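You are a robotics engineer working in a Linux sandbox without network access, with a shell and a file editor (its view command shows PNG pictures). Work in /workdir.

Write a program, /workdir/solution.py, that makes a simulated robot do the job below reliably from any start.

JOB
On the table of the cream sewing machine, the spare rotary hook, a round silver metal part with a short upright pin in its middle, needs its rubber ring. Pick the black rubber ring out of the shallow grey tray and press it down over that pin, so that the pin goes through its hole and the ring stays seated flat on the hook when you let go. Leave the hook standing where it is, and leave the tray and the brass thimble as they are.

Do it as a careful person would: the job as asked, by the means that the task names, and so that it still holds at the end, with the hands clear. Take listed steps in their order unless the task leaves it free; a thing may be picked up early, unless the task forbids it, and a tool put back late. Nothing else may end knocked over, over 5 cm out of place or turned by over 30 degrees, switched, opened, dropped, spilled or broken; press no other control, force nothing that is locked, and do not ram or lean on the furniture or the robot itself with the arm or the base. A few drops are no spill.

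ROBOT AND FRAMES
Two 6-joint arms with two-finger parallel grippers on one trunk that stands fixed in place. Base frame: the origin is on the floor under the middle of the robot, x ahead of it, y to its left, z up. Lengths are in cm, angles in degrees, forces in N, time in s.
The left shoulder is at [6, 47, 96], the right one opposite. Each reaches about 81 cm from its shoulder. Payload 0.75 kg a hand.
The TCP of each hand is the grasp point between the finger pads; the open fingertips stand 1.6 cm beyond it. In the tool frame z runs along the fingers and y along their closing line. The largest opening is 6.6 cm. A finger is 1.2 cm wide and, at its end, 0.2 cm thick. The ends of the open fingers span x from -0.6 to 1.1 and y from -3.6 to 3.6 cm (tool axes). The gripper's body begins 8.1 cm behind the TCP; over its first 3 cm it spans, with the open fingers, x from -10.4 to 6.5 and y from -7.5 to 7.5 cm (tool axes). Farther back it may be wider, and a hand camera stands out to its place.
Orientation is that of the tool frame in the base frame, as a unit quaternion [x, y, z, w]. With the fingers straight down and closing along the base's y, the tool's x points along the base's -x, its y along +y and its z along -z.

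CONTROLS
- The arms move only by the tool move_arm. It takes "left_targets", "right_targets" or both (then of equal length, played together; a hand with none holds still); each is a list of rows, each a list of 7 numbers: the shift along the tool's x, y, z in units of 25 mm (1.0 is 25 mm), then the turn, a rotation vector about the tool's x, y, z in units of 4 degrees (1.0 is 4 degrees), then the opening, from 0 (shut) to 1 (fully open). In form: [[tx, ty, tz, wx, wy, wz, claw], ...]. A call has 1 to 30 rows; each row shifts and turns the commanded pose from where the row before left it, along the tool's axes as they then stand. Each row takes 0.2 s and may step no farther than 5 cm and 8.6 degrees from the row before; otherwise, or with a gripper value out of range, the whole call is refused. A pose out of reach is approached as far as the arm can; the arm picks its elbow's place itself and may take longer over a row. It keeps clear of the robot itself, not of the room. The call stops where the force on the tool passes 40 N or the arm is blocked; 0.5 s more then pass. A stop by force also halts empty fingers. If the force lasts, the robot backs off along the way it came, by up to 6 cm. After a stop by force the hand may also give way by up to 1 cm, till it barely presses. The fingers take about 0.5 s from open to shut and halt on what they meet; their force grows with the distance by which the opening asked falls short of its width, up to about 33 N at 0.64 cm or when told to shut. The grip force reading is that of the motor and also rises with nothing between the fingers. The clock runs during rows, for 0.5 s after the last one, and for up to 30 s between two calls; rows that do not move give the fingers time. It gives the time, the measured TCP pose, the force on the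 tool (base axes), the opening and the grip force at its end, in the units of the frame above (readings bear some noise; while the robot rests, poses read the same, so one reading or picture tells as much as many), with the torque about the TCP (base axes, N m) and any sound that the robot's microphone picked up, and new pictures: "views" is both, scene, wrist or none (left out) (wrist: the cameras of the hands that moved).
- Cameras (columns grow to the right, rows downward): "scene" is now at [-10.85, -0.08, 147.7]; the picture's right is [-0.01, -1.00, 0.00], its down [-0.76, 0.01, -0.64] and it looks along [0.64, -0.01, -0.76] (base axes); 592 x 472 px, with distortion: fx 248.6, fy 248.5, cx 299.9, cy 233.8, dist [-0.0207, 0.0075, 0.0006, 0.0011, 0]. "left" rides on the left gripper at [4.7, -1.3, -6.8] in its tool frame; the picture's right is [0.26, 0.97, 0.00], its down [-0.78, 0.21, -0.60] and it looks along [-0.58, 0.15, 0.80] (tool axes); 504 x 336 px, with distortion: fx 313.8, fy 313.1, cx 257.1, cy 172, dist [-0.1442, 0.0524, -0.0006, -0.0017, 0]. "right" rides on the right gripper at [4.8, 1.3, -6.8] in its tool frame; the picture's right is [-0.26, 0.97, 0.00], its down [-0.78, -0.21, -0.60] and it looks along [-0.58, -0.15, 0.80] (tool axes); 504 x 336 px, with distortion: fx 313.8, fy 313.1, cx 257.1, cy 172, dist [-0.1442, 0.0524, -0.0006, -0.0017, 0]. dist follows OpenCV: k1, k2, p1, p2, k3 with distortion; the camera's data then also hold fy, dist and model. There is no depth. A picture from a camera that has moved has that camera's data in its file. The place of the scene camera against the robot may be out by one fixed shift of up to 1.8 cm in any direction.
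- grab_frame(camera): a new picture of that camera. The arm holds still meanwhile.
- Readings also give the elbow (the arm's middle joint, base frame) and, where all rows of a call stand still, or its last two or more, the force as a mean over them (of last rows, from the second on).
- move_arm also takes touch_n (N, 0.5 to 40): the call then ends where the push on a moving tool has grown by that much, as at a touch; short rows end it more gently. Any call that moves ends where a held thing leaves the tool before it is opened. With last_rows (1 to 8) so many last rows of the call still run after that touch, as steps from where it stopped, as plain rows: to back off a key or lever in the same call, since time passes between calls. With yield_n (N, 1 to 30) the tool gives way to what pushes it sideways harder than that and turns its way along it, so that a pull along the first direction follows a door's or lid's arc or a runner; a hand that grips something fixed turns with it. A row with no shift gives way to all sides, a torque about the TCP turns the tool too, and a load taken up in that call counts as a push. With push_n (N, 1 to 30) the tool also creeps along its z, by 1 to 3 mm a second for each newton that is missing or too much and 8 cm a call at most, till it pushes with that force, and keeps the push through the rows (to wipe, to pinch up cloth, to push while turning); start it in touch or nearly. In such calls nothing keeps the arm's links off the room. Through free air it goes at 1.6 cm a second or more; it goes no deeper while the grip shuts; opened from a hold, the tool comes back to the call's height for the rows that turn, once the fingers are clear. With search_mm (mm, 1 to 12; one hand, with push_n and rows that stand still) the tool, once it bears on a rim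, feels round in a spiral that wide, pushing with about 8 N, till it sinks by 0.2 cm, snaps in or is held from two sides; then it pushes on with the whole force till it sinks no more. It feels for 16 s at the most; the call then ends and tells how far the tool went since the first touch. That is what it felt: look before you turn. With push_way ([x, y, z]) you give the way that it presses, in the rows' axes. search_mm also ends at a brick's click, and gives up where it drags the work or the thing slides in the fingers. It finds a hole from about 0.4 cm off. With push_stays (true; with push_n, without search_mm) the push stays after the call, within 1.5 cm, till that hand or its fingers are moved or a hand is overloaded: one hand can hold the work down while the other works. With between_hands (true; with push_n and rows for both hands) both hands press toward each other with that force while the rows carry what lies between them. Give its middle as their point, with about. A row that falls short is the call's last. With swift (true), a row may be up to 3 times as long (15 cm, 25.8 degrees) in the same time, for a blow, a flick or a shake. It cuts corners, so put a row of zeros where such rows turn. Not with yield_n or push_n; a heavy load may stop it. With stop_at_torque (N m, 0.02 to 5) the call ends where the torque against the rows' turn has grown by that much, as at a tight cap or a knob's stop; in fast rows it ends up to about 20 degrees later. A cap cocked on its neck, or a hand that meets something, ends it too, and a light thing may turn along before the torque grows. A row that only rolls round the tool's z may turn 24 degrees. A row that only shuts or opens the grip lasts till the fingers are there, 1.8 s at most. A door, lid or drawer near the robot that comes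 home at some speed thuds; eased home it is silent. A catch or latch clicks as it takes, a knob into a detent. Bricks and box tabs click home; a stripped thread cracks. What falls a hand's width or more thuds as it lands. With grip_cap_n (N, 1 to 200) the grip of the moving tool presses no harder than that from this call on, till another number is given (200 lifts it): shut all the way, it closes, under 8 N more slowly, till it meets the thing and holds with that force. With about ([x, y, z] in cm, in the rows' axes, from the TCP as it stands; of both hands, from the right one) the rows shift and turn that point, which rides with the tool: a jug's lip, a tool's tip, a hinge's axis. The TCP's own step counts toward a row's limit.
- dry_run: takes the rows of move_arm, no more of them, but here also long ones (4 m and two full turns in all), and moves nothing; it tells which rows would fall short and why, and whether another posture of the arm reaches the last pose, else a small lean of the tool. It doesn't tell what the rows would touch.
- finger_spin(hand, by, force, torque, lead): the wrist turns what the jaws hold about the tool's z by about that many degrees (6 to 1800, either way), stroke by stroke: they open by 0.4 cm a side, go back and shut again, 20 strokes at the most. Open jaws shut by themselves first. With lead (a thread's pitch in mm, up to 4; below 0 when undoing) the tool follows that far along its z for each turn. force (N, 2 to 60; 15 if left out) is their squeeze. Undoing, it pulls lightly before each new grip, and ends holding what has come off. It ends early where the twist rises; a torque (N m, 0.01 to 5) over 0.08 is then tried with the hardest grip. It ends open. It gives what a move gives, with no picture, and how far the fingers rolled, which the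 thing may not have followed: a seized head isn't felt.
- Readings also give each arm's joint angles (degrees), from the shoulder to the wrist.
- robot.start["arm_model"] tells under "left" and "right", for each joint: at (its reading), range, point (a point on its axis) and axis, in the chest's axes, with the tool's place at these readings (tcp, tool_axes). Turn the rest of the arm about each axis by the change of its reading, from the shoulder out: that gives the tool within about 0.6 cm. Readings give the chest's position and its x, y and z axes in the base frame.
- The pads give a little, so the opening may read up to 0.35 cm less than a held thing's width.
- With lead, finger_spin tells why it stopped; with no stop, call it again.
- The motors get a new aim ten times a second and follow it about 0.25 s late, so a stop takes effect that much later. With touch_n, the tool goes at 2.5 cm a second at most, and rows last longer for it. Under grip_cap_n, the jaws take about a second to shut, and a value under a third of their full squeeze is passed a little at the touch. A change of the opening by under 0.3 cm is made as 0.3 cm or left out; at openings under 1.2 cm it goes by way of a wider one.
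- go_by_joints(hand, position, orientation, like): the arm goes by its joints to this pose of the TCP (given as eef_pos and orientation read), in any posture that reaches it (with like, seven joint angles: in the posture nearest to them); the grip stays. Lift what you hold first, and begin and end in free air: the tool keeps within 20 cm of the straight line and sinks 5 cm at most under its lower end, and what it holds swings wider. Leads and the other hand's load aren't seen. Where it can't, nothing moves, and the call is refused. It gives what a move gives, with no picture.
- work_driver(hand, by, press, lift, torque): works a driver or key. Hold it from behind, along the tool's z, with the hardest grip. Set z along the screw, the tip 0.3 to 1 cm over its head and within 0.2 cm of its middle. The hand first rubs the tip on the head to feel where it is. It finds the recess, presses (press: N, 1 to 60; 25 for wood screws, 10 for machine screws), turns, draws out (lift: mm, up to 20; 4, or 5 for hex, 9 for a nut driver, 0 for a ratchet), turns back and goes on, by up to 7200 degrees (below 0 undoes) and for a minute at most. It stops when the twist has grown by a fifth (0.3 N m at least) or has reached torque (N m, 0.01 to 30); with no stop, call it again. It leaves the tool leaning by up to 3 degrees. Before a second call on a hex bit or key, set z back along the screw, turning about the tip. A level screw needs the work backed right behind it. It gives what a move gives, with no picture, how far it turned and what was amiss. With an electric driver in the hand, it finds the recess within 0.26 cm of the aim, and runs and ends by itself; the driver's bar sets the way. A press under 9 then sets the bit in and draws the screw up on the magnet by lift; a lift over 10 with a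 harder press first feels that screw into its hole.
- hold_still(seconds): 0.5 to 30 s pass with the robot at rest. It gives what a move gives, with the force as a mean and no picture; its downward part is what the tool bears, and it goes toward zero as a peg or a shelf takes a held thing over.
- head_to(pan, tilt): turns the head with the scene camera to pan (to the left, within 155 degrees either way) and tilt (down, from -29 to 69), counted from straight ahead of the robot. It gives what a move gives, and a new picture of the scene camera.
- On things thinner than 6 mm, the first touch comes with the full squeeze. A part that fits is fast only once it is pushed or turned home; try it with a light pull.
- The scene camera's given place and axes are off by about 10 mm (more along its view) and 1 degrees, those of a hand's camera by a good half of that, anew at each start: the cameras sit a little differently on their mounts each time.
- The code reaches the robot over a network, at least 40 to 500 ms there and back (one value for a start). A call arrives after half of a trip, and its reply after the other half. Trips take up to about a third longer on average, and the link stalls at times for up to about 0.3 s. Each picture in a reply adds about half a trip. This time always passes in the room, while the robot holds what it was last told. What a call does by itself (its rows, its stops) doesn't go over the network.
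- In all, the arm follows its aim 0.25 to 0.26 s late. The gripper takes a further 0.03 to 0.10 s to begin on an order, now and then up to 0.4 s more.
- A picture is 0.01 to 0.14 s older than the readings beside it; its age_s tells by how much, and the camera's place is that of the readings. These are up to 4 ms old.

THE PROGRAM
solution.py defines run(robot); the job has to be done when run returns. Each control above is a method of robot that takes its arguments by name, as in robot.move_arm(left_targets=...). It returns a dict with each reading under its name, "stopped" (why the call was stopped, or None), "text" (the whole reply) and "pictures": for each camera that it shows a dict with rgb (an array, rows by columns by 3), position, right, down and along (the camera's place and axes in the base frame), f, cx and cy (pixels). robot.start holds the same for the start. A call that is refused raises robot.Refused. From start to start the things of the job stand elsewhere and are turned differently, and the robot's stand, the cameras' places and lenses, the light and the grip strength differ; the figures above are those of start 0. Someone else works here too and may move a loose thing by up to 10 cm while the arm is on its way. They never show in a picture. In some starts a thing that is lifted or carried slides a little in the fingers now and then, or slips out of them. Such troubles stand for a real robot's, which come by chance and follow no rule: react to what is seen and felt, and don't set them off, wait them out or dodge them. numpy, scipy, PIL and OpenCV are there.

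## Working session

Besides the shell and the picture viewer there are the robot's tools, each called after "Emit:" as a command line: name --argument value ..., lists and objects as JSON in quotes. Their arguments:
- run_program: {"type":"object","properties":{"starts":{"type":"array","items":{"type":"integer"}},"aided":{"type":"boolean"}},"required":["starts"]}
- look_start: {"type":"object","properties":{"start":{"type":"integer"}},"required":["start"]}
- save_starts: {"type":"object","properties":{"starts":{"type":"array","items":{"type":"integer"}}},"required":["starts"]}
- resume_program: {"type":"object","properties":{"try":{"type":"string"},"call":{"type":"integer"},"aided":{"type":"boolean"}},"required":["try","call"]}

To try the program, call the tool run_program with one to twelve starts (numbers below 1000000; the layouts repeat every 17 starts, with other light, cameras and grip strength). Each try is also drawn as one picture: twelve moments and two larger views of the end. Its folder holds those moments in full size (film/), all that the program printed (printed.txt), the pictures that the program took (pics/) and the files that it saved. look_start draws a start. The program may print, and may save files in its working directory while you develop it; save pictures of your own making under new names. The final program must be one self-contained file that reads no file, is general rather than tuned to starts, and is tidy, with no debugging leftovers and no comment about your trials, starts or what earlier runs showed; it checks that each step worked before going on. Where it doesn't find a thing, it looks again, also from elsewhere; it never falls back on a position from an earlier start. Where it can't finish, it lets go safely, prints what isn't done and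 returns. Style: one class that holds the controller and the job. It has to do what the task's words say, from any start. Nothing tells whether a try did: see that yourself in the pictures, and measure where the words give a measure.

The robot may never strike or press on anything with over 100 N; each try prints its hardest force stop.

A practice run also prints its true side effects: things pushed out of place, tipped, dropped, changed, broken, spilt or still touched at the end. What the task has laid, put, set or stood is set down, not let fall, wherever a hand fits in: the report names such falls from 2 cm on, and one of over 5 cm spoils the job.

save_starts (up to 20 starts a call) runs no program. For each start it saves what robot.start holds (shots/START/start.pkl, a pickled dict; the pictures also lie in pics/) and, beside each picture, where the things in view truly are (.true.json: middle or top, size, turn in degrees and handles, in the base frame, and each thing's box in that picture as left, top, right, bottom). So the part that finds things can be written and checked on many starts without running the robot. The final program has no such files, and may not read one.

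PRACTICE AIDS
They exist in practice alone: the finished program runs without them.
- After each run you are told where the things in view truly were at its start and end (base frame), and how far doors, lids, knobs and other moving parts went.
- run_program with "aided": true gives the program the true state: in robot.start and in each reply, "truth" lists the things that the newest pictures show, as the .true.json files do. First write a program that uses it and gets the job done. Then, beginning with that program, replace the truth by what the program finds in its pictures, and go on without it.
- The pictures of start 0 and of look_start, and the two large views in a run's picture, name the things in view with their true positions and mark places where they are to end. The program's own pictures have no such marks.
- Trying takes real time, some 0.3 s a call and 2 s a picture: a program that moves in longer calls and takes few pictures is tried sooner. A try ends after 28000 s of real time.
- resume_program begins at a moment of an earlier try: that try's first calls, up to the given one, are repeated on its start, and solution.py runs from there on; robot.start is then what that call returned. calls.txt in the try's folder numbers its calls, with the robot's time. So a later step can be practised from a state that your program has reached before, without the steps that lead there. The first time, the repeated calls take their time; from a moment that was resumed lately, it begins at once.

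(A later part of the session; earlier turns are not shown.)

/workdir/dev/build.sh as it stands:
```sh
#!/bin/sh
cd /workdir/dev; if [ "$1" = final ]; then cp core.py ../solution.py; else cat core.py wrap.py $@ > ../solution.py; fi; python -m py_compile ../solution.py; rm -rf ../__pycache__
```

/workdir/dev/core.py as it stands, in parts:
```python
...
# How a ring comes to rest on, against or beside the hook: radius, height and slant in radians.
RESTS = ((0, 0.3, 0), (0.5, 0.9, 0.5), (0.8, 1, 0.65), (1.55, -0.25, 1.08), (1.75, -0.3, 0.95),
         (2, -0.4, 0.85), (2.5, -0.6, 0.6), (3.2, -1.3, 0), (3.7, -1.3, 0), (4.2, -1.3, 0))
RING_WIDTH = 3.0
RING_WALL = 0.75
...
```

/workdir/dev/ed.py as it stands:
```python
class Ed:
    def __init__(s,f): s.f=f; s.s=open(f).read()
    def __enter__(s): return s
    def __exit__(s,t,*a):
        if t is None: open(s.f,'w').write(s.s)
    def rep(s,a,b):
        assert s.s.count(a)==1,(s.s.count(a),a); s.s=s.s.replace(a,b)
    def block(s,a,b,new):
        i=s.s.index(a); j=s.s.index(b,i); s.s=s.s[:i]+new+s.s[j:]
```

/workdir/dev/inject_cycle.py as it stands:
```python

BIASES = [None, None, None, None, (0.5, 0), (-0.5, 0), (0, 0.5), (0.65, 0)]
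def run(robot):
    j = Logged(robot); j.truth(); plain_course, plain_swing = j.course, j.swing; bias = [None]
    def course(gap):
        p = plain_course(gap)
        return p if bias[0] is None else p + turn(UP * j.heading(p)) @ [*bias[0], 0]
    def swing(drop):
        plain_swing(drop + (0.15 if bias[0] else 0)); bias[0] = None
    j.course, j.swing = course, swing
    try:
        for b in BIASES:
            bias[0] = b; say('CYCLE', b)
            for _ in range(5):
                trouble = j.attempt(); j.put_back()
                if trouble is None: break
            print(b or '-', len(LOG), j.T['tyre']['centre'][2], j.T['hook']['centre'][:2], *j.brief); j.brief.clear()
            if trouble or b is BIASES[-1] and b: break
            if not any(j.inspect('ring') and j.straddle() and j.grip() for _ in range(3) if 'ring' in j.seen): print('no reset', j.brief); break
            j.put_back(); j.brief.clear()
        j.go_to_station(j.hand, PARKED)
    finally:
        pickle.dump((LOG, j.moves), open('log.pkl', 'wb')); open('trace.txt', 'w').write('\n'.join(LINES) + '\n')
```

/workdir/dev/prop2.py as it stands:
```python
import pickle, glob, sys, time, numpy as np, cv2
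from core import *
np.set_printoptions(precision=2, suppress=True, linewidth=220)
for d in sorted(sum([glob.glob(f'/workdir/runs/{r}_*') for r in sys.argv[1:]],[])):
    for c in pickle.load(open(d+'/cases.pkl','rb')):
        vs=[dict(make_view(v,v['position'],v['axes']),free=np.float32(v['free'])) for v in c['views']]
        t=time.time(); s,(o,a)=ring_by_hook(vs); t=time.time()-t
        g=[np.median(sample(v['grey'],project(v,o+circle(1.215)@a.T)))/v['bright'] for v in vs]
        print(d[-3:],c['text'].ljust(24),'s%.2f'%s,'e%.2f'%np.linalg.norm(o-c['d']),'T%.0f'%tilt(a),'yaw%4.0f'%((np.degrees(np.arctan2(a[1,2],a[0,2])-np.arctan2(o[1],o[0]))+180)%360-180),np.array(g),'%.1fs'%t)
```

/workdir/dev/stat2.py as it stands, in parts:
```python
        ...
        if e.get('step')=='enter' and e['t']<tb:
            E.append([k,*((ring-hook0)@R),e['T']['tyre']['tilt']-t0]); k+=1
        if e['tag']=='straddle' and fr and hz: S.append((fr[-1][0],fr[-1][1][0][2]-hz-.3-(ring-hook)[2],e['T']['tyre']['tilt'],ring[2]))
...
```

Emit:
run_program --starts '[405,302,402,401,404]' --aided true

```text
start 405: the program ran to its end; ended at 976 s after 502 calls; force stops 0; side effects: none; picture: runs/043_start405/film.png
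truly, at the start (base frame, cm): new winder tyre middle [49.0, -3.5, 73.7], turned -90.0 degrees; new rotary hook middle [39.9, -0.7, 74.4], turned 24.0 degrees; new thimble middle [42.0, -19.5, 74.0], turned -90.0 degrees; label tray middle [49.0, -3.5, 73.5], turned 0.0 degrees; coverstitch machine needle bar middle [67.0, -10.0, 88.6], slid to 0.0 (shut 0.0, open 2.4); coverstitch machine foot lifter middle [64.9, -1.3, 92.2], turned to 70.0 degrees (shut 0.0, open 70.0); coverstitch machine presser foot middle [67.0, -8.5, 86.3], slid to 1.2 (shut 0.0, open 1.2); coverstitch machine feed dog middle [67.0, -9.9, 81.6], slid to 0.0 (shut -0.6, open 0.6); coverstitch machine first tension knob middle [76.0, -14.1, 100.5], turned to 90.0 degrees (shut 0.0, open 180.0)
truly, at the end (base frame, cm): new winder tyre middle [39.7, -0.9, 74.9], turned 19.0 degrees; new rotary hook middle [39.6, -1.0, 74.4], turned 28.0 degrees; new thimble middle [42.0, -19.5, 74.0], turned -90.0 degrees; label tray middle [50.2, -2.8, 73.5], turned -2.0 degrees
truly, parts that move: coverstitch machine needle bar slides from 0 (shut) to 24 (open) mm: 0 at the start, 0 to 0 on the way, 0 at the end; coverstitch machine foot lifter turns from 0 (shut) to 70 (open) degrees: 70 at the start, 70 to 70 on the way, 70 at the end; coverstitch machine presser foot slides from 0 (shut) to 12 (open) mm: 12 at the start, 12 to 12 on the way, 12 at the end; coverstitch machine feed dog slides from -6 (shut) to 6 (open) mm: 0 at the start, 0 to 0 on the way, 0 at the end; coverstitch machine first tension knob turns from 0 (shut) to 180 (open) degrees: 90 at the start, 90 to 90 on the way, 90 at the end; coverstitch machine looper cover turns from 0 (shut) to 85 (open) degrees: 0 at the start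, 0 to 0 on the way, 0 at the end
[39.9, -0.7] [ring not gripped] G20,0
[39.8, -0.8] drop2.2 <r1.5 b40 z-0.3 T63 v3 s0.95 e0.2 T62> G40,0 [ring not gripped squarely]
[39.7, -0.8] drop1.5 <r1.6 b22 z-0.3 T61 v3 s0.91 e0.3 T62> G30,0 [ring not gripped squarely]
[39.7, -0.8] drop1.0 <r3.9 b-32 z-0.7 T27 v3 s0.73 e0.7 T0> G-30,1 [ring not gripped] <r4.4 b-32 z-0.7 T31 v3 s0.52 e0.7 T0> G-40,-1 [ring not gripped squarely]
[39.6, -0.9] drop1.9 <r1.6 b32 z-0.3 T59 v3 s0.93 e0.1 T62> G30,0 [ring not gripped squarely]
[39.5, -1.1] drop1.5 <r1.6 b1 z-0.3 T61 v3 s0.93 e0.2 T54> [ring not gripped squarely]
[39.4, -1.0] drop2.2 <r2.3 b-138 z-0.5 T43 v3 s0.75 e0.3 T34> G40,0 [ring not gripped squarely] STOP:put_back.bring:the held thing left the tool; 
[39.6, -1.0] drop0.9 [ring not brought over pin] <r1.7 b7 z-0.3 T56 v3 s1.05 e0.1 T54> G10,0 [ring not gripped squarely] STOP:approach.bring:the held thing left the tool;  [ring not brought over pin] G-30,-1 [ring not gripped squarely] STOP:approach.bring:the held thing left the tool;  [ring not brought over pin] <r4.1 b-5 z-1.3 T0 v3 s0.86 e0.1 T0> c c c c e1.1 e0.4/T12 s0.2/T10 [None]

start 302: the program ran to its end; ended at 671 s after 288 calls; force stops 0; side effects: winder tyre on the floor; picture: runs/043_start302/film.png
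truly, at the start (base frame, cm): new winder tyre middle [54.0, 2.2, 73.7], turned -90.0 degrees; new rotary hook middle [36.0, -7.4, 74.4], turned -24.0 degrees; new thimble middle [47.0, -13.8, 74.0], turned -90.0 degrees; label tray middle [54.0, 2.2, 73.5], turned 0.0 degrees; coverstitch machine foot lifter middle [69.9, -6.3, 92.2], turned to 70.0 degrees (shut 0.0, open 70.0); coverstitch machine needle bar middle [72.0, -15.0, 88.6], slid to 0.0 (shut 0.0, open 2.4); coverstitch machine presser foot middle [72.0, -13.5, 86.3], slid to 1.2 (shut 0.0, open 1.2)
truly, at the end (base frame, cm): new winder tyre middle [30.9, 50.6, 0.3], turned -75.0 degrees; new rotary hook middle [36.0, -7.3, 74.4], turned -24.0 degrees; new thimble middle [47.0, -13.8, 74.0], turned -90.0 degrees
truly, parts that move: coverstitch machine foot lifter turns from 0 (shut) to 70 (open) degrees: 70 at the start, 70 to 70 on the way, 70 at the end; coverstitch machine needle bar slides from 0 (shut) to 24 (open) mm: 0 at the start, 0 to 0 on the way, 0 at the end; coverstitch machine presser foot slides from 0 (shut) to 12 (open) mm: 12 at the start, 12 to 12 on the way, 12 at the end; coverstitch machine feed dog slides from -6 (shut) to 6 (open) mm: 0 at the start, 0 to 0 on the way, 0 at the end; coverstitch machine first tension knob turns from 0 (shut) to 180 (open) degrees: 90 at the start, 90 to 90 on the way, 90 at the end; coverstitch machine looper cover turns from 0 (shut) to 85 (open) degrees: 0 at the start, 0 to 0 on the way, 0 at the end
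[36.0, -7.4]
[36.0, -7.3] drop0.8 <r1.6 b-21 z-0.3 T60 v3 s0.56 e0.1 T62> G-20,0 [ring not gripped squarely]
[36.0, -7.3] drop1.3 <r3.5 b56 z-1.3 T0 v3 s0.78 e0.7 T0> G0,1 [ring not gripped squarely]
[36.0, -7.3] drop1.8 [ring not brought over pin] <r58.1 b156 z-74.3 T0 v3 s0.23 e95.1 T0> LOST:inspect:ring LOST:inspect:ring [ring not found] <r58.1 b156 z-74.3 T0 v3 s0.24 e95.1 T0> [ring not found] <r58.1 b156 z-74.3 T0 v3 s0.24 e95.1 T0> [ring not found] <r58.1 b156 z-74.3 T0 v3 s0.25 e95.1 T0> [ring not found] <r58.1 b156 z-74.3 T0 v3 s0.25 e95.1 T0> [ring not found] <r58.1 b156 z-74.3 T0 v3 s0.24 e95.1 T0> [ring not found]

start 402: the program ran to its end; ended at 836 s after 466 calls; force stops 1, the hardest at 40 N; side effects: none; picture: runs/043_start402/film.png
truly, at the start (base frame, cm): new winder tyre middle [50.9, 5.0, 73.7], turned -90.0 degrees; new rotary hook middle [42.5, 2.7, 74.4], turned -159.0 degrees; label tray middle [50.9, 5.0, 73.5], turned 0.0 degrees; new thimble middle [43.9, -11.0, 74.0], turned -90.0 degrees; coverstitch machine foot lifter middle [69.9, 3.7, 92.2], turned to 70.0 degrees (shut 0.0, open 70.0); coverstitch machine presser foot middle [72.0, -3.5, 86.3], slid to 1.2 (shut 0.0, open 1.2); coverstitch machine needle bar middle [72.0, -5.0, 88.6], slid to 0.0 (shut 0.0, open 2.4)
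truly, at the end (base frame, cm): new winder tyre middle [42.0, 2.9, 74.9], turned -30.0 degrees; new rotary hook middle [42.0, 3.1, 74.4], turned -150.0 degrees; new thimble middle [43.9, -11.0, 74.0], turned -90.0 degrees; label tray middle [51.7, 4.3, 73.5], turned 0.0 degrees
truly, parts that move: coverstitch machine foot lifter turns from 0 (shut) to 70 (open) degrees: 70 at the start, 70 to 70 on the way, 70 at the end; coverstitch machine presser foot slides from 0 (shut) to 12 (open) mm: 12 at the start, 12 to 12 on the way, 12 at the end; coverstitch machine needle bar slides from 0 (shut) to 24 (open) mm: 0 at the start, 0 to 0 on the way, 0 at the end; coverstitch machine feed dog slides from -6 (shut) to 6 (open) mm: 0 at the start, 0 to 0 on the way, 0 at the end; coverstitch machine first tension knob turns from 0 (shut) to 180 (open) degrees: 90 at the start, 90 to 90 on the way, 90 at the end; coverstitch machine looper cover turns from 0 (shut) to 85 (open) degrees: 0 at the start, 0 to 0 on the way, 0 at the end; coverstitch machine second tension knob turns from 0 (shut) to 180 (open) degrees: 90 at the start, 90 to 90 on the way, 90 at the end
[42.5, 2.7]
[42.5, 2.7] drop1.8 <r4.7 b119 z-1.3 T0 v3 s0.33 e2.2 T0> G0,-1 STOP:grip.set_jaws:the force on the tool passed i [ring not gripped squarely]
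[42.3, 2.8] drop1.9 <r1.7 b63 z-0.3 T54 v3 s0.85 e0.1 T54> G60,0 [ring not gripped squarely]
[42.1, 2.9] drop0.9 <r1.6 b35 z-0.2 T63 v3 s0.82 e0.1 T62> G40,0 [ring not gripped squarely]
[42.1, 2.9] drop1.4 <r4.2 b-46 z-1.3 T0 v3 s1.14 e0.1 T0> G-10,0 [ring not gripped] <r4.2 b-46 z-1.3 T0 v3 s1.08 e0.1 T0> G-30,0
[42.0, 2.9] drop2.1 <r1.5 b54 z-0.2 T65 v3 s0.89 e0.2 T62> G60,0 [ring not gripped squarely]
[41.8, 3.2] drop2.1 <r1.3 b173 z0.5 T57 v2 s0.42 e2.7 T54> G60,0 [ring not gripped] <r1.3 b173 z0.5 T57 v3 s0.45 e2.6 T54> G60,0 [ring not gripped] <r1.6 b-174 z-0.2 T66 v3 s0.87 e0.1 T62> G10,0 [ring not gripped squarely]
[42.0, 3.1] drop1.7 [ring not brought over pin] <r2.0 b-117 z-0.4 T49 v3 s0.81 e0.1 T49> G60,0 [ring not gripped squarely] c c e1.0 e1.0 e1.0 c e0.8 e0.3 s LOST:carry:ring [None]

start 401: the program ran to its end; ended at 509 s after 200 calls; force stops 0; side effects: winder tyre on the floor; picture: runs/043_start401/film.png
truly, at the start (base frame, cm): new winder tyre middle [54.0, -7.4, 73.7], turned -90.0 degrees; new rotary hook middle [36.1, 0.2, 74.4], turned -141.0 degrees; new thimble middle [47.0, -23.4, 74.0], turned -90.0 degrees; label tray middle [54.0, -7.4, 73.5], turned 0.0 degrees; coverstitch machine needle bar middle [72.0, -10.0, 88.6], slid to 0.0 (shut 0.0, open 2.4); coverstitch machine foot lifter middle [69.9, -1.3, 92.2], turned to 70.0 degrees (shut 0.0, open 70.0); coverstitch machine presser foot middle [72.0, -8.5, 86.3], slid to 1.2 (shut 0.0, open 1.2); coverstitch machine feed dog middle [72.0, -9.9, 81.6], slid to 0.0 (shut -0.6, open 0.6); coverstitch machine first tension knob middle [81.0, -14.1, 100.5], turned to 90.0 degrees (shut 0.0, open 180.0)
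truly, at the end (base frame, cm): new rotary hook middle [36.1, 0.2, 74.4], turned -141.0 degrees; new thimble middle [47.0, -23.4, 74.0], turned -90.0 degrees; label tray middle [54.0, -7.4, 73.5], turned 0.0 degrees
truly, parts that move: coverstitch machine needle bar slides from 0 (shut) to 24 (open) mm: 0 at the start, 0 to 0 on the way, 0 at the end; coverstitch machine foot lifter turns from 0 (shut) to 70 (open) degrees: 70 at the start, 70 to 70 on the way, 70 at the end; coverstitch machine presser foot slides from 0 (shut) to 12 (open) mm: 12 at the start, 12 to 12 on the way, 12 at the end; coverstitch machine feed dog slides from -6 (shut) to 6 (open) mm: 0 at the start, 0 to 0 on the way, 0 at the end; coverstitch machine first tension knob turns from 0 (shut) to 180 (open) degrees: 90 at the start, 90 to 90 on the way, 90 at the end; coverstitch machine looper cover turns from 0 (shut) to 85 (open) degrees: 0 at the start, 0 to 0 on the way, 0 at the end; coverstitch machine second tension knob turns from 0 (shut) to 180 (open) degrees: 90 at the start, 90 to 90 on the way, 90 at the end
[36.1, 0.2] [ring not gripped] G-20,0
[36.1, 0.2] drop1.2 [ring not brought over pin] <r158.9 b47 z-74.3 T0 v3 s0.20 e175.5 T0> LOST:inspect:ring LOST:inspect:ring [ring not found] <r158.9 b47 z-74.3 T0 v3 s0.19 e175.5 T0> [ring not found] <r158.9 b47 z-74.3 T0 v3 s0.20 e175.5 T0> LOST:inspect:ring LOST:inspect:ring [ring not found] <r158.9 b47 z-74.3 T0 v3 s0.21 e175.5 T0> [ring not found] <r158.9 b47 z-74.3 T0 v3 s0.20 e175.5 T0> LOST:inspect:ring LOST:inspect:ring [ring not found] <r158.9 b47 z-74.3 T0 v3 s0.20 e175.5 T0> [ring not found]

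start 404: the program ran to its end; ended at 636 s after 297 calls; force stops 0; side effects: winder tyre on the floor; winder tyre was dropped, not set down; picture: runs/043_start404/film.png
truly, at the start (base frame, cm): new winder tyre middle [54.0, 2.2, 73.7], turned -90.0 degrees; new rotary hook middle [36.0, -7.4, 74.4], turned -24.0 degrees; label tray middle [54.0, 2.2, 73.5], turned 0.0 degrees; new thimble middle [47.0, -13.8, 74.0], turned -90.0 degrees; coverstitch machine foot lifter middle [69.9, -6.3, 92.2], turned to 70.0 degrees (shut 0.0, open 70.0); coverstitch machine needle bar middle [72.0, -15.0, 88.6], slid to 0.0 (shut 0.0, open 2.4); coverstitch machine presser foot middle [72.0, -13.5, 86.3], slid to 1.2 (shut 0.0, open 1.2); coverstitch machine feed dog middle [72.0, -14.9, 81.6], slid to 0.0 (shut -0.6, open 0.6)
truly, at the end (base frame, cm): new winder tyre middle [19.2, -14.9, 0.3], turned -102.0 degrees; new rotary hook middle [36.0, -7.4, 74.4], turned -24.0 degrees; new thimble middle [47.0, -13.8, 74.0], turned -90.0 degrees
truly, parts that move: coverstitch machine foot lifter turns from 0 (shut) to 70 (open) degrees: 70 at the start, 70 to 70 on the way, 70 at the end; coverstitch machine needle bar slides from 0 (shut) to 24 (open) mm: 0 at the start, 0 to 0 on the way, 0 at the end; coverstitch machine presser foot slides from 0 (shut) to 12 (open) mm: 12 at the start, 12 to 12 on the way, 12 at the end; coverstitch machine feed dog slides from -6 (shut) to 6 (open) mm: 0 at the start, 0 to 0 on the way, 0 at the end
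[36.0, -7.4] STOP:approach.bring:the held thing left the tool; 
[36.0, -7.4] drop1.0 <r0.8 b61 z2.8 T0 v3 s0.69 e5.5 T0> [ring not gripped] <r0.8 b61 z2.8 T0 v3 s0.70 e5.5 T0> G20,0
[36.0, -7.4] drop1.8 <r4.5 b20 z-1.3 T0 v3 s0.85 e0.5 T0>
[36.0, -7.4] drop1.8 [ring not brought over pin] <r18.4 b-94 z-74.3 T0 v3 s0.24 e74.4 T0> LOST:inspect:ring LOST:inspect:ring [ring not found] <r18.4 b-94 z-74.3 T0 v3 s0.23 e74.7 T0> LOST:inspect:ring LOST:inspect:ring [ring not found] <r18.4 b-94 z-74.3 T0 v3 s0.25 e74.4 T0> LOST:inspect:ring LOST:inspect:ring [ring not found] <r18.4 b-94 z-74.3 T0 v3 s0.24 e74.4 T0> [ring not found] <r18.4 b-94 z-74.3 T0 v3 s0.24 e74.4 T0> LOST:inspect:ring LOST:inspect:ring [ring not found] <r18.4 b-94 z-74.3 T0 v3 s0.24 e74.4 T0> [ring not found]
```

```bash
cd /workdir/dev && python3 - <<'EOF'
from ed import Ed
with Ed('core.py') as e:
    e.block('RESTS = (','RING_WIDTH = 3.0','''RESTS = ((0, 0.3, 0), (0.5, 0.9, 0.5), (0.8, 1, 0.65), (1.3, 0.5, 1),
         (1.55, -0.25, 1.08), (1.75, -0.3, 0.95), (2, -0.4, 0.85), (2.5, -0.6, 0.6),
         (3.2, -1.3, 0), (3.7, -1.3, 0), (4.2, -1.3, 0), (4.7, -1.3, 0))
''')
with Ed('stat2.py') as e:
    e.rep("e['T']['tyre']['tilt']-t0]","abs(e['T']['tyre']['tilt']-t0)]")
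EOF
python3 prop2.py 042 043 | awk '{printf "%s %s %s %s %s %s %s %s | ", $1,$2,$3,$4,$5,$6,$7,$8} NR%3==0{print ""}' | grep -v "z-74.*z-74.*z-74"; echo; python3 stat2.py 042 043 | head -12; sed 's/^BIASES = .*/BIASES = [None] * 6/' inject_cycle.py > inject_plain.py; ./build.sh inject_plain.py
```

```text
302 r1.8 b-58 z-0.3 T50 s0.46 e0.37 T49 | 302 r1.8 b-58 z-0.3 T50 s0.55 e0.16 T54 | 405 r2.1 b36 z-0.4 T48 s1.04 e0.20 T49 | 
405 r1.6 b70 z-0.3 T62 s0.93 e0.16 T62 | 405 r1.4 b-17 z2.7 T1 s0.78 e4.44 T0 | 405 r1.4 b-17 z2.7 T1 s0.77 e4.44 T0 | 
405 r1.7 b-3 z-0.3 T126 s1.04 e0.05 T54 | 405 r1.5 b28 z-0.3 T119 s0.94 e0.21 T62 | 405 r1.9 b-143 z-0.4 T130 s0.92 e0.20 T49 | 
405 r0.8 b-3 z1.0 T142 s0.92 e0.07 T37 | 406 r1.6 b-74 z-0.2 T63 s1.00 e0.28 T62 | 406 r1.9 b-41 z-0.4 T49 s0.95 e0.28 T49 | 
406 r1.9 b23 z-0.3 T54 s1.12 e0.41 T62 | 406 r4.4 b-56 z-1.3 T180 s0.65 e0.28 T0 | 406 r4.1 b70 z-1.3 T0 s0.88 e0.49 T0 | 
406 r1.6 b-40 z-0.3 T58 s1.05 e0.28 T62 | 406 r3.1 b-7 z-1.3 T0 s0.81 e0.15 T0 | 409 r1.9 b-132 z-0.4 T49 s0.71 e0.16 T49 | 
409 r4.1 b-41 z-1.3 T180 s0.81 e0.79 T0 | 409 r1.6 b87 z-0.3 T119 s1.00 e0.14 T62 | 409 r2.1 b30 z-0.4 T130 s1.05 e0.40 T54 | 
409 r4.0 b98 z-1.3 T0 s0.92 e0.42 T0 | 409 r1.6 b42 z-0.3 T57 s1.15 e0.28 T62 | 409 r6.1 b1 z-1.3 T180 s0.18 e7.36 T57 | 
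409 r1.8 b-178 z-0.3 T127 s0.77 e0.10 T54 | 302 r1.6 b-21 z-0.3 T60 s0.56 e0.11 T62 | 302 r3.5 b56 z-1.3 T0 s0.78 e0.66 T0 | 
402 r4.7 b119 z-1.3 T0 s0.67 e0.09 T0 | 402 r1.7 b63 z-0.3 T54 s0.85 e0.05 T54 | 402 r1.6 b35 z-0.2 T63 s0.82 e0.05 T62 | 
402 r4.2 b-46 z-1.3 T0 s1.14 e0.13 T0 | 402 r4.2 b-46 z-1.3 T0 s1.08 e0.13 T0 | 402 r1.5 b54 z-0.2 T65 s0.89 e0.18 T62 | 
402 r1.3 b173 z0.5 T57 s0.46 e0.06 T57 | 402 r1.3 b173 z0.5 T57 s0.45 e2.60 T54 | 402 r1.6 b-174 z-0.2 T66 s0.87 e0.14 T62 | 
402 r2.0 b-117 z-0.4 T49 s0.81 e0.06 T49 | 404 r0.8 b61 z2.8 T0 s0.69 e5.55 T0 | 404 r0.8 b61 z2.8 T0 s0.70 e5.55 T0 | 
404 r4.5 b20 z-1.3 T0 s0.85 e0.49 T0 | 404 r18.4 b-94 z-74.3 T0 s0.26 e74.39 T0 | 404 r18.4 b-94 z-74.3 T0 s0.25 e74.39 T0 | 
404 r18.4 b-94 z-74.3 T0 s0.25 e74.39 T0 | 405 r1.5 b40 z-0.3 T63 s0.95 e0.18 T62 | 405 r1.6 b22 z-0.3 T61 s0.91 e0.28 T62 | 
405 r3.9 b-32 z-0.7 T27 s0.73 e0.74 T0 | 405 r4.4 b-32 z-0.7 T31 s0.76 e0.73 T0 | 405 r1.6 b32 z-0.3 T59 s0.93 e0.12 T62 | 
405 r1.6 b1 z-0.3 T61 s0.93 e0.17 T54 | 405 r2.3 b-138 z-0.5 T43 s0.75 e0.30 T34 | 405 r1.7 b7 z-0.3 T56 s1.05 e0.11 T54 | 
405 r4.1 b-5 z-1.3 T0 s0.86 e0.12 T0 | 

1.05 2 5 mean [0.07 0.   1.22 0.4 ] std [0.15 0.05 0.12 0.49]
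0.75 1.05 9 mean [-0.06  0.06  0.96  2.11] std [0.15 0.12 0.07 3.25]
0.45 0.75 2 mean [-0.17  0.1   0.6   1.  ] std [0.14 0.04 0.1  0.  ]
-1 0.45 3 mean [-0.11  0.05  0.4   4.  ] std [0.08 0.16 0.   5.66]
[[ 2.   -0.27 -0.07  0.9  10.  ]
 [ 1.   -0.27 -0.07  0.8   5.  ]
 [ 1.    0.    0.    0.4  12.  ]]
042_start302 1 [-0.06  0.03 -0.09] [0. 0. 0.]
042_start405 11 [-0.04  0.06  0.01] [0.08 0.05 0.05]
042_start406 13 [ 0.1  -0.05 -0.16] [0.06 0.07 0.1 ]
042_start409 9 [ 0.02 -0.14  0.04] [0.05 0.05 0.08]
043_start302 3 [ 0.03  0.11 -0.11] [0.02 0.03 0.03]
```

Emit:
run_program --starts '[406,405,221013,303,410,407]' --aided true

```text
start 406: the program ran to its end; ended at 739 s after 391 calls; force stops 0; side effects: none; picture: runs/044_start406/film.png
truly, at the start (base frame, cm): new winder tyre middle [44.0, 13.8, 73.7], turned -90.0 degrees; new rotary hook middle [30.4, 4.1, 74.4], turned 80.0 degrees; label tray middle [44.0, 13.8, 73.5], turned 0.0 degrees; new thimble middle [37.0, -2.2, 74.0], turned -90.0 degrees; coverstitch machine foot lifter middle [59.9, -1.3, 92.2], turned to 70.0 degrees (shut 0.0, open 70.0); coverstitch machine presser foot middle [62.0, -8.5, 86.3], slid to 1.2 (shut 0.0, open 1.2)
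truly, at the end (base frame, cm): new winder tyre middle [43.7, 14.3, 73.7], turned -139.0 degrees; new rotary hook middle [30.2, 4.9, 74.4], turned 79.0 degrees; label tray middle [44.0, 13.9, 73.5], turned 0.0 degrees; new thimble middle [37.0, -2.2, 74.0], turned -90.0 degrees; coverstitch machine presser foot middle [62.0, -8.5, 86.3], slid to 1.2 (shut 0.0, open 1.2); coverstitch machine feed dog middle [62.0, -9.9, 81.6], slid to 0.0 (shut -0.6, open 0.6); coverstitch machine foot lifter middle [59.9, -1.3, 92.2], turned to 70.0 degrees (shut 0.0, open 70.0)
truly, parts that move: coverstitch machine foot lifter turns from 0 (shut) to 70 (open) degrees: 70 at the start, 70 to 70 on the way, 70 at the end; coverstitch machine presser foot slides from 0 (shut) to 12 (open) mm: 12 at the start, 12 to 12 on the way, 12 at the end; coverstitch machine needle bar slides from 0 (shut) to 24 (open) mm: 0 at the start, 0 to 0 on the way, 0 at the end; coverstitch machine feed dog slides from -6 (shut) to 6 (open) mm: 0 at the start, 0 to 0 on the way, 0 at the end; coverstitch machine looper cover turns from 0 (shut) to 85 (open) degrees: 0 at the start, 0 to 0 on the way, 0 at the end
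- 22 74.9 [30.4, 4.2] c c c e1.0 e0.8 e0.2/T5 s-0.0/T7 [None]
- 48 74.9 [30.3, 4.5] c c c c e0.8 e0.8 e0.3/T13 s0.2/T15 [None]
- 72 74.9 [30.2, 4.9] c c c e0.9 e0.8 e0.4/T15 s0.0/T14 [None]
- 96 74.9 [30.1, 5.1] c c c e1.2 e0.6/T15 s0.2/T20 [None]
- 118 74.9 [30.1, 5.1] c c e1.1 e0.4 s0.0 [None]
- 140 74.9 [30.1, 5.0] c c e1.2 e0.2 s0.3 [None]

start 405: the program ran to its end; ended at 850 s after 465 calls; force stops 0; side effects: none; picture: runs/044_start405/film.png
truly, at the start (base frame, cm): new winder tyre middle [49.0, -3.5, 73.7], turned -90.0 degrees; new rotary hook middle [39.9, -0.7, 74.4], turned 24.0 degrees; new thimble middle [42.0, -19.5, 74.0], turned -90.0 degrees; label tray middle [49.0, -3.5, 73.5], turned 0.0 degrees; coverstitch machine needle bar middle [67.0, -10.0, 88.6], slid to 0.0 (shut 0.0, open 2.4); coverstitch machine foot lifter middle [64.9, -1.3, 92.2], turned to 70.0 degrees (shut 0.0, open 70.0); coverstitch machine presser foot middle [67.0, -8.5, 86.3], slid to 1.2 (shut 0.0, open 1.2); coverstitch machine feed dog middle [67.0, -9.9, 81.6], slid to 0.0 (shut -0.6, open 0.6); coverstitch machine first tension knob middle [76.0, -14.1, 100.5], turned to 90.0 degrees (shut 0.0, open 180.0)
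truly, at the end (base frame, cm): new winder tyre middle [48.8, -3.0, 73.7], turned 111.0 degrees; new rotary hook middle [40.7, 0.4, 74.4], turned 17.0 degrees; new thimble middle [42.0, -19.5, 74.0], turned -90.0 degrees; label tray middle [49.3, -3.4, 73.5], turned -1.0 degrees
truly, parts that move: coverstitch machine needle bar slides from 0 (shut) to 24 (open) mm: 0 at the start, 0 to 0 on the way, 0 at the end; coverstitch machine foot lifter turns from 0 (shut) to 70 (open) degrees: 70 at the start, 70 to 70 on the way, 70 at the end; coverstitch machine presser foot slides from 0 (shut) to 12 (open) mm: 12 at the start, 12 to 12 on the way, 12 at the end; coverstitch machine feed dog slides from -6 (shut) to 6 (open) mm: 0 at the start, 0 to 0 on the way, 0 at the end; coverstitch machine first tension knob turns from 0 (shut) to 180 (open) degrees: 90 at the start, 90 to 90 on the way, 90 at the end; coverstitch machine looper cover turns from 0 (shut) to 85 (open) degrees: 0 at the start, 0 to 0 on the way, 0 at the end
- 21 74.9 [40.0, -0.6] c c c e1.0 e0.6 s0.1 [None]
- 52 74.9 [40.2, -0.4] G-40,-1 [ring not gripped squarely] c c e0.8 e0.7 e0.5 s-0.0 [None]
- 79 74.9 [40.5, 0.0] c c e1.1 e0.4/T18 c/T17 c/T18 e0.9/T18 e0.4/T18 s0.4/T16 s0.4/T12 [None]
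- 106 74.9 [40.6, -0.1] c c c c e1.2 e0.5 s0.2 [None]
- 129 74.9 [40.7, -0.1] c c c e1.0 e0.4 s0.2 [None]
- 161 74.9 [40.8, 0.4] c c e0.7 e0.6 s0.0 [None]

start 221013: the program ran to its end; ended at 704 s after 359 calls; force stops 0; side effects: none; picture: runs/044_start221013/film.png
truly, at the start (base frame, cm): new winder tyre middle [54.0, 2.2, 73.7], turned -90.0 degrees; new rotary hook middle [36.0, -7.4, 74.4], turned -24.0 degrees; new thimble middle [47.0, -13.8, 74.0], turned -90.0 degrees; label tray middle [54.0, 2.2, 73.5], turned 0.0 degrees; coverstitch machine foot lifter middle [69.9, -6.3, 92.2], turned to 70.0 degrees (shut 0.0, open 70.0); coverstitch machine needle bar middle [72.0, -15.0, 88.6], slid to 0.0 (shut 0.0, open 2.4); coverstitch machine presser foot middle [72.0, -13.5, 86.3], slid to 1.2 (shut 0.0, open 1.2)
truly, at the end (base frame, cm): new winder tyre middle [39.2, -10.8, 74.9], turned 90.0 degrees; new rotary hook middle [39.2, -10.7, 74.4], turned -20.0 degrees; new thimble middle [47.0, -13.8, 74.0], turned -90.0 degrees
truly, parts that move: coverstitch machine foot lifter turns from 0 (shut) to 70 (open) degrees: 70 at the start, 70 to 70 on the way, 70 at the end; coverstitch machine needle bar slides from 0 (shut) to 24 (open) mm: 0 at the start, 0 to 0 on the way, 0 at the end; coverstitch machine presser foot slides from 0 (shut) to 12 (open) mm: 12 at the start, 12 to 12 on the way, 12 at the end; coverstitch machine first tension knob turns from 0 (shut) to 180 (open) degrees: 90 at the start, 90 to 90 on the way, 90 at the end; coverstitch machine looper cover turns from 0 (shut) to 85 (open) degrees: 0 at the start, 0 to 0 on the way, 0 at the end; coverstitch machine feed dog slides from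 -6 (shut) to 6 (open) mm: 0 at the start, 0 to 0 on the way, 0 at the end
- 23 74.9 [36.0, -7.5] c c c c e1.3 e0.3 s LOST:carry:ring [None]
- 45 74.9 [35.9, -7.4] c c e0.3 s0.2 [None]
- 69 74.9 [36.0, -7.3] c c e0.9 e0.9 e-0.0 s LOST:carry:ring [None]
- 91 74.9 [36.1, -6.9] c c e1.3 e0.4 s0.3 [None]
- 116 74.9 [36.1, -7.0] c c c c e0.6 s LOST:carry:ring [None]
no reset ['G30,-1', 'G0,1']

start 303: the program ran to its end; ended at 667 s after 393 calls; force stops 0; side effects: none; picture: runs/044_start303/film.png
truly, at the start (base frame, cm): new winder tyre middle [49.0, -3.5, 73.7], turned -90.0 degrees; new rotary hook middle [39.9, -0.7, 74.4], turned 24.0 degrees; new thimble middle [42.0, -19.5, 74.0], turned -90.0 degrees; coverstitch machine foot lifter middle [64.9, -1.3, 92.2], turned to 70.0 degrees (shut 0.0, open 70.0); label tray middle [49.0, -3.5, 73.5], turned 0.0 degrees; coverstitch machine presser foot middle [67.0, -8.5, 86.3], slid to 1.2 (shut 0.0, open 1.2); coverstitch machine first tension knob middle [76.0, -14.1, 100.5], turned to 90.0 degrees (shut 0.0, open 180.0)
truly, at the end (base frame, cm): new winder tyre middle [49.2, -3.1, 73.7], turned 106.0 degrees; new rotary hook middle [40.9, 0.1, 74.4], turned 36.0 degrees; new thimble middle [42.0, -19.5, 74.0], turned -90.0 degrees; label tray middle [48.9, -3.7, 73.5], turned 0.0 degrees
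truly, parts that move: coverstitch machine foot lifter turns from 0 (shut) to 70 (open) degrees: 70 at the start, 70 to 70 on the way, 70 at the end; coverstitch machine presser foot slides from 0 (shut) to 12 (open) mm: 12 at the start, 12 to 12 on the way, 12 at the end; coverstitch machine first tension knob turns from 0 (shut) to 180 (open) degrees: 90 at the start, 90 to 90 on the way, 90 at the end; coverstitch machine looper cover turns from 0 (shut) to 85 (open) degrees: 0 at the start, 0 to 0 on the way, 0 at the end; coverstitch machine feed dog slides from -6 (shut) to 6 (open) mm: 0 at the start, 0 to 0 on the way, 0 at the end; coverstitch machine needle bar slides from 0 (shut) to 24 (open) mm: 0 at the start, 0 to 0 on the way, 0 at the end
- 21 74.9 [39.9, -0.7] c c c e0.8 e0.7 s-0.0 [None]
- 52 74.9 [40.1, -0.7] c c e0.9 e0.1 s0.3 [None]
- 72 74.9 [40.4, -0.5] G-30,0 [None]
- 95 74.9 [40.4, -0.2] c c c e0.8 e0.5 s0.1 [None]
- 118 74.9 [40.6, -0.1] c c c e1.1 e0.6/T14 s0.1/T5 [None]
- 151 74.9 [40.7, 0.1] [ring not gripped] G-20,0 c c c e0.8 e0.5 s0.0 [None]

start 410: the program ran to its end; ended at 684 s after 393 calls; force stops 0; side effects: none; picture: runs/044_start410/film.png
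truly, at the start (base frame, cm): new winder tyre middle [49.0, 11.4, 73.7], turned -90.0 degrees; new rotary hook middle [39.7, 20.7, 74.4], turned -158.0 degrees; label tray middle [49.0, 11.4, 73.5], turned 0.0 degrees
truly, at the end (base frame, cm): new winder tyre middle [45.1, 14.1, 74.1], turned 106.0 degrees; new rotary hook middle [39.8, 20.7, 74.4], turned -157.0 degrees; label tray middle [49.0, 11.3, 73.5], turned 0.0 degrees; new thimble middle [42.0, -4.6, 74.0], turned -90.0 degrees
truly, parts that move: coverstitch machine foot lifter turns from 0 (shut) to 70 (open) degrees: 70 at the start, 70 to 70 on the way, 70 at the end; coverstitch machine presser foot slides from 0 (shut) to 12 (open) mm: 12 at the start, 12 to 12 on the way, 12 at the end; coverstitch machine first tension knob turns from 0 (shut) to 180 (open) degrees: 90 at the start, 90 to 90 on the way, 90 at the end; coverstitch machine looper cover turns from 0 (shut) to 85 (open) degrees: 0 at the start, 0 to 0 on the way, 0 at the end
- 36 74.9 [39.6, 20.8] c c e0.9 c e1.3 e/T32 LOST:carry:ring c/T31 [ring not brought over pin] c c c c e0.8 e0.7 e0.4 s-0.1 [None]
- 58 74.9 [39.5, 20.8] c c e1.1 e0.3 s0.0 [None]
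- 80 74.9 [39.6, 20.8] c c e1.2 e0.4 s0.1 [None]
- 103 74.9 [39.7, 20.8] c c/T9 c/T9 e0.9/T9 e0.3/T9 s0.2/T9 [None]
- 126 74.9 [39.7, 20.7] c c c e1.1 e0.7 s0.1 [None]
- 148 74.9 [39.8, 20.7] c c e1.0 e0.5 s-0.0 [None]

start 407: the program ran to its end; ended at 881 s after 464 calls; force stops 0; side effects: none; picture: runs/044_start407/film.png
truly, at the start (base frame, cm): new winder tyre middle [54.0, -5.2, 73.7], turned -90.0 degrees; new rotary hook middle [39.5, -11.5, 74.4], turned 114.0 degrees; new thimble middle [47.0, -21.2, 74.0], turned -90.0 degrees; label tray middle [54.0, -5.2, 73.5], turned 0.0 degrees; coverstitch machine foot lifter middle [69.9, -1.3, 92.2], turned to 70.0 degrees (shut 0.0, open 70.0); coverstitch machine needle bar middle [72.0, -10.0, 88.6], slid to 0.0 (shut 0.0, open 2.4); coverstitch machine presser foot middle [72.0, -8.5, 86.3], slid to 1.2 (shut 0.0, open 1.2)
truly, at the end (base frame, cm): new winder tyre middle [54.3, -5.0, 73.7], turned -117.0 degrees; new rotary hook middle [39.8, -11.4, 74.4], turned 113.0 degrees; new thimble middle [47.0, -21.2, 74.0], turned -90.0 degrees; label tray middle [54.0, -5.4, 73.5], turned 0.0 degrees
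truly, parts that move: coverstitch machine foot lifter turns from 0 (shut) to 70 (open) degrees: 70 at the start, 70 to 70 on the way, 70 at the end; coverstitch machine needle bar slides from 0 (shut) to 24 (open) mm: 0 at the start, 0 to 0 on the way, 0 at the end; coverstitch machine presser foot slides from 0 (shut) to 12 (open) mm: 12 at the start, 12 to 12 on the way, 12 at the end; coverstitch machine feed dog slides from -6 (shut) to 6 (open) mm: 0 at the start, 0 to 0 on the way, 0 at the end; coverstitch machine first tension knob turns from 0 (shut) to 180 (open) degrees: 90 at the start, 90 to 90 on the way, 90 at the end; coverstitch machine looper cover turns from 0 (shut) to 85 (open) degrees: 0 at the start, 0 to 0 on the way, 0 at the end
- 19 74.9 [39.6, -11.4] c c e0.9 e0.5 s0.1 [None]
- 67 74.9 [39.6, -11.4] c LOST:carry:hook [ring not brought over pin] [ring not gripped] G20,0 c c c c e1.1 e0.6 s0.0 [None]
- 89 74.9 [39.5, -11.2] c c e0.8 e0.5 s0.0 [None]
- 128 74.9 [39.7, -11.0] c LOST:carry:hook [ring not brought over pin] c c c c e1.0 e0.5 s0.1 [None]
- 152 74.9 [39.8, -11.1] c c c c e0.9 e0.6 s0.1 [None]
- 176 74.9 [39.8, -11.4] c c c c e1.0 e0.6 s-0.0 [None]
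```

```bash
cd /workdir/dev && python3 stat2.py 044 | head -20; tail -62 ../runs/044_start221013/trace.txt | sed 's/ lag \[[^]]*\]//; s/ tray.*//; s/ in hand.*//; s/(other [0-9.]*)//' | cut -c1-150 | head -46; grep -h "  hook" ../runs/044_start407/trace.txt | awk '{printf "%s ", $2}'
```

```text
1.05 2 15 mean [0.09 0.03 1.22 0.73] std [0.21 0.08 0.12 0.57]
0.75 1.05 23 mean [-0.02  0.02  0.91  1.48] std [0.12 0.08 0.08 2.92]
0.45 0.75 23 mean [-0.1   0.01  0.59  3.78] std [0.16 0.09 0.09 7.35]
-1 0.45 16 mean [-0.16 -0.02  0.34  1.94] std [0.13 0.08 0.11 4.23]
[[ 1.    0.2  -0.1   0.6  13.  ]
 [ 1.    0.06 -0.08  0.4  18.  ]
 [ 2.   -0.26  0.15  0.5   5.  ]
 [ 2.   -0.26  0.15  0.6  12.  ]
 [ 2.   -0.5  -0.06  0.7  14.  ]
 [ 1.   -0.22  0.01  0.8  15.  ]
 [ 1.    0.22  0.04  0.7  32.  ]]
044_start221013 14 [-0.03  0.03 -0.08] [0.05 0.05 0.04]
044_start303 14 [-0.1   0.04 -0.  ] [0.06 0.04 0.07]
044_start405 18 [-0.08  0.04  0.01] [0.06 0.04 0.06]
044_start406 17 [ 0.08 -0.03 -0.16] [0.05 0.07 0.1 ]
044_start407 22 [-0.06  0.04  0.02] [0.15 0.05 0.18]
044_start410 19 [-0.01 -0.02 -0.01] [0.05 0.03 0.07]
flat 163 [0.61 0.63 0.64 0.65 0.69 0.72 0.81] z err [-0.18 -0.15  0.05  0.29  0.35]
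on hook 197 [0.52 0.55 0.6  0.64 0.76 0.88]
tilted 4 [0.84 0.84 0.84 0.85 0.89 0.9 ]
590.1 l <genexpr>.straddle [35.2  -4.99 76.03] err [ 0.05  0.1  -0.3 ] F 23 4 w 2.1  | ring [36.2, -7.1, 74.9] 0 hook [36.1, -7.0]
     ring 0.62  [36.79 -4.92 74.42] [ 0.7 -1.9]
     ring 0.62  [36.81 -4.91 74.43] [-0.3 -1.7]
595.5 l <genexpr>.straddle [35.79 -5.84 75.32] err [-0.14 -0.01  0.15] F 26 5 w 2.1  | ring [36.3, -7.2, 74.9] 0 hook [36.2, -7.1]
     ring 0.61  [36.85 -5.19 74.35] [ 1.7 -1.1]
     ring 0.61  [36.85 -5.19 74.35] [ 1.7 -1.1]
601.7 l <genexpr>.straddle [36.68 -6.79 75.31] err [ 0.21 -0.41  1.01] F 26 11 w 2.11  | ring [37.1, -8.1, 74.9] 0 hook [37.1, -8.0]
     ring 0.70  [37.68 -6.1  74.4 ] [ 1.  -2.3]
605.7 l <genexpr>.straddle [37.47 -7.64 75.28] err [ 0.15 -0.35  0.94] F 27 10 w 2.11  | ring [37.9, -8.9, 74.9] 0 hook [37.9, -8.8]
     ring 0.64  [38.8  -7.1  74.13] [-0.3 -2. ]
609.1 l <genexpr>.straddle [38.11 -8.37 75.25] err [ 0.12 -0.28  0.82] F 29 9 w 2.11  | ring [38.6, -9.6, 74.9] 0 hook [38.5, -9.5]
     ring 0.54  [39.18 -7.71 74.24] [ 1.  -0.4]
     ring 0.55  [39.11 -7.68 74.3 ] [ 1.4 -0.7]
614.9 l <genexpr>.inspect.rise [38.12 -8.32 79.01] err [ 0.01  0.05 -0.29] F 10 -8 w 2.1  
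618.1 l <genexpr>.inspect.look_down_at [33.01  2.48 86.62] err [ 0.12 -0.11  0.32] F 21 -4 w 6.59  | ring [38.6, -9.6, 74.9] 0 hook [38.6, -9.5]
     ring 0.57  [40.2  -7.97 74.31] [-6.4 10.1]
     ring 0.57  [39.92 -7.62 74.68] [-7.5  7.2]
624.2 l <genexpr>.inspect.look_down_at [37.11 -3.14 81.48] err [-0.12  0.16 -0.2 ] F 24 2 w 6.59  | ring [38.6, -9.6, 74.9] 0 hook [38.6, -9.5]
     ring 0.68  [39.51 -8.02 74.7 ] [-7.1 10.3]
627.3 l <genexpr>.inspect.look_down_at [37.89 -5.5  78.57] err [-0.11  0.04 -0.13] F 26 2 w 6.59  | ring [38.6, -9.6, 74.9] 0 hook [38.6, -9.5]
     ring 0.68  [39.36 -8.   74.65] [-6.7 10.3]| ring [38.6, -9.6, 74.9] 0 hook [38.6, -9.5]
     grip 0.0 0
630.5 l <genexpr>.straddle [37.78 -5.65 78.47] err [-0.21  0.09 -0.13] F 20 5 w 4.18  | ring [38.6, -9.6, 74.9] 0 hook [38.6, -9.5]
     ring 0.69  [39.29 -7.93 74.69] [-6.1  9.6]
633.5 l <genexpr>.straddle [38.83 -6.98 76.76] err [ 0.16 -0.07  0.12] F 29 4 w 4.18  | ring [38.6, -9.6, 74.9] 0 hook [38.6, -9.5]
     ring 0.63  [39.29 -8.08 74.8 ] [1.  1.3]
636.7 l <genexpr>.straddle [39.03 -7.88 75.43] err [-0.11 -0.09 -0.11] F 29 5 w 4.18  | ring [38.6, -9.6, 74.9] 0 hook [38.6, -9.5]
     ring 0.58  [39.25 -8.14 74.74] [0.5 1.4]
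     ring 0.58  [39.25 -8.14 74.74] [0.5 1.4]
642.5 l <genexpr>.straddle [39.36 -8.48 75.07] err [-0.02 -0.12  0.39] F 26 5 w 4.18  | ring [38.6, -9.6, 74.9] 0 hook [38.6, -9.5]
     ring 0.55  [39.2  -8.16 74.79] [0.5 2.1]
     ring 0.55  [39.2  -8.16 74.79] [0.5 2.1]
648.2 l <genexpr>.straddle [39.46 -8.46 75.05] err [ 0.12 -0.08  0.32] F 5 4 w 4.18  | ring [38.6, -9.6, 74.9] 0 hook [38.6, -9.5]
     ring 0.53  [39.17 -8.17 74.75] [0.5 2.1]
     ring 0.53  [39.17 -8.17 74.75] [0.5 2.1]
653.8 l <genexpr>.straddle [39.39 -8.55 75.04] err [ 0.08 -0.15  0.34] F 4 4 w 4.18  | ring [38.6, -9.6, 74.9] 0 hook [38.6, -9.5]
     ring 0.55  [39.2  -8.1  74.76] [0.6 2.8]
     ring 0.55  [39.2  -8.1  74.76] [0.6 2.8]
659.9 l <genexpr>.inspect.rise [39.39 -8.41 79.56] err [-0.    0.13 -0.2 ] F 10 -8 w 4.18  
663.1 l <genexpr>.inspect.look_down_at [33.16  1.82 86.64] err [ 0.15 -0.35 -0.12] F 21 -6 w 6.58  | ring [38.6, -9.6, 74.9] 0 hook [38.6, -9.5]
     ring 0.57  [40.14 -7.8  74.42] [-8.1 10.1]
     ring 0.57  [40.14 -7.8  74.42] [-8.1 10.1]
669.1 l <genexpr>.inspect.look_down_at [37.41 -3.53 82.2 ] err [-0.04 -0.04  0.78] F 23 2 w 6.58  | ring [38.6, -9.6, 74.9] 0 hook [38.6, -9.5]
     ring 0.73  [39.5  -8.02 74.71] [-7.2  9.2]
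672.2 l <genexpr>.inspect.look_down_at [37.95 -5.54 78.69] err [-0.04  0.   -0.02] F 24 3 w 6.58  | ring [38.6, -9.6, 74.9] 0 hook [38.6, -9.5]
     ring 0.69  [39.36 -7.95 74.67] [-6.7  9.7]| ring [38.6, -9.6, 74.9] 0 hook [38.6, -9.5]
0.40 0.77 0.58 0.74 0.71 0.59 0.75 0.29 0.44 0.78 0.62 0.68 0.72 0.43 0.60 0.65 0.64 0.57 0.60 0.37 0.47 0.77 0.63 0.71 0.70 0.60 0.64 0.64 0.58 0.59 0.61 0.63 0.69 0.67 0.64 0.63 0.69 
```

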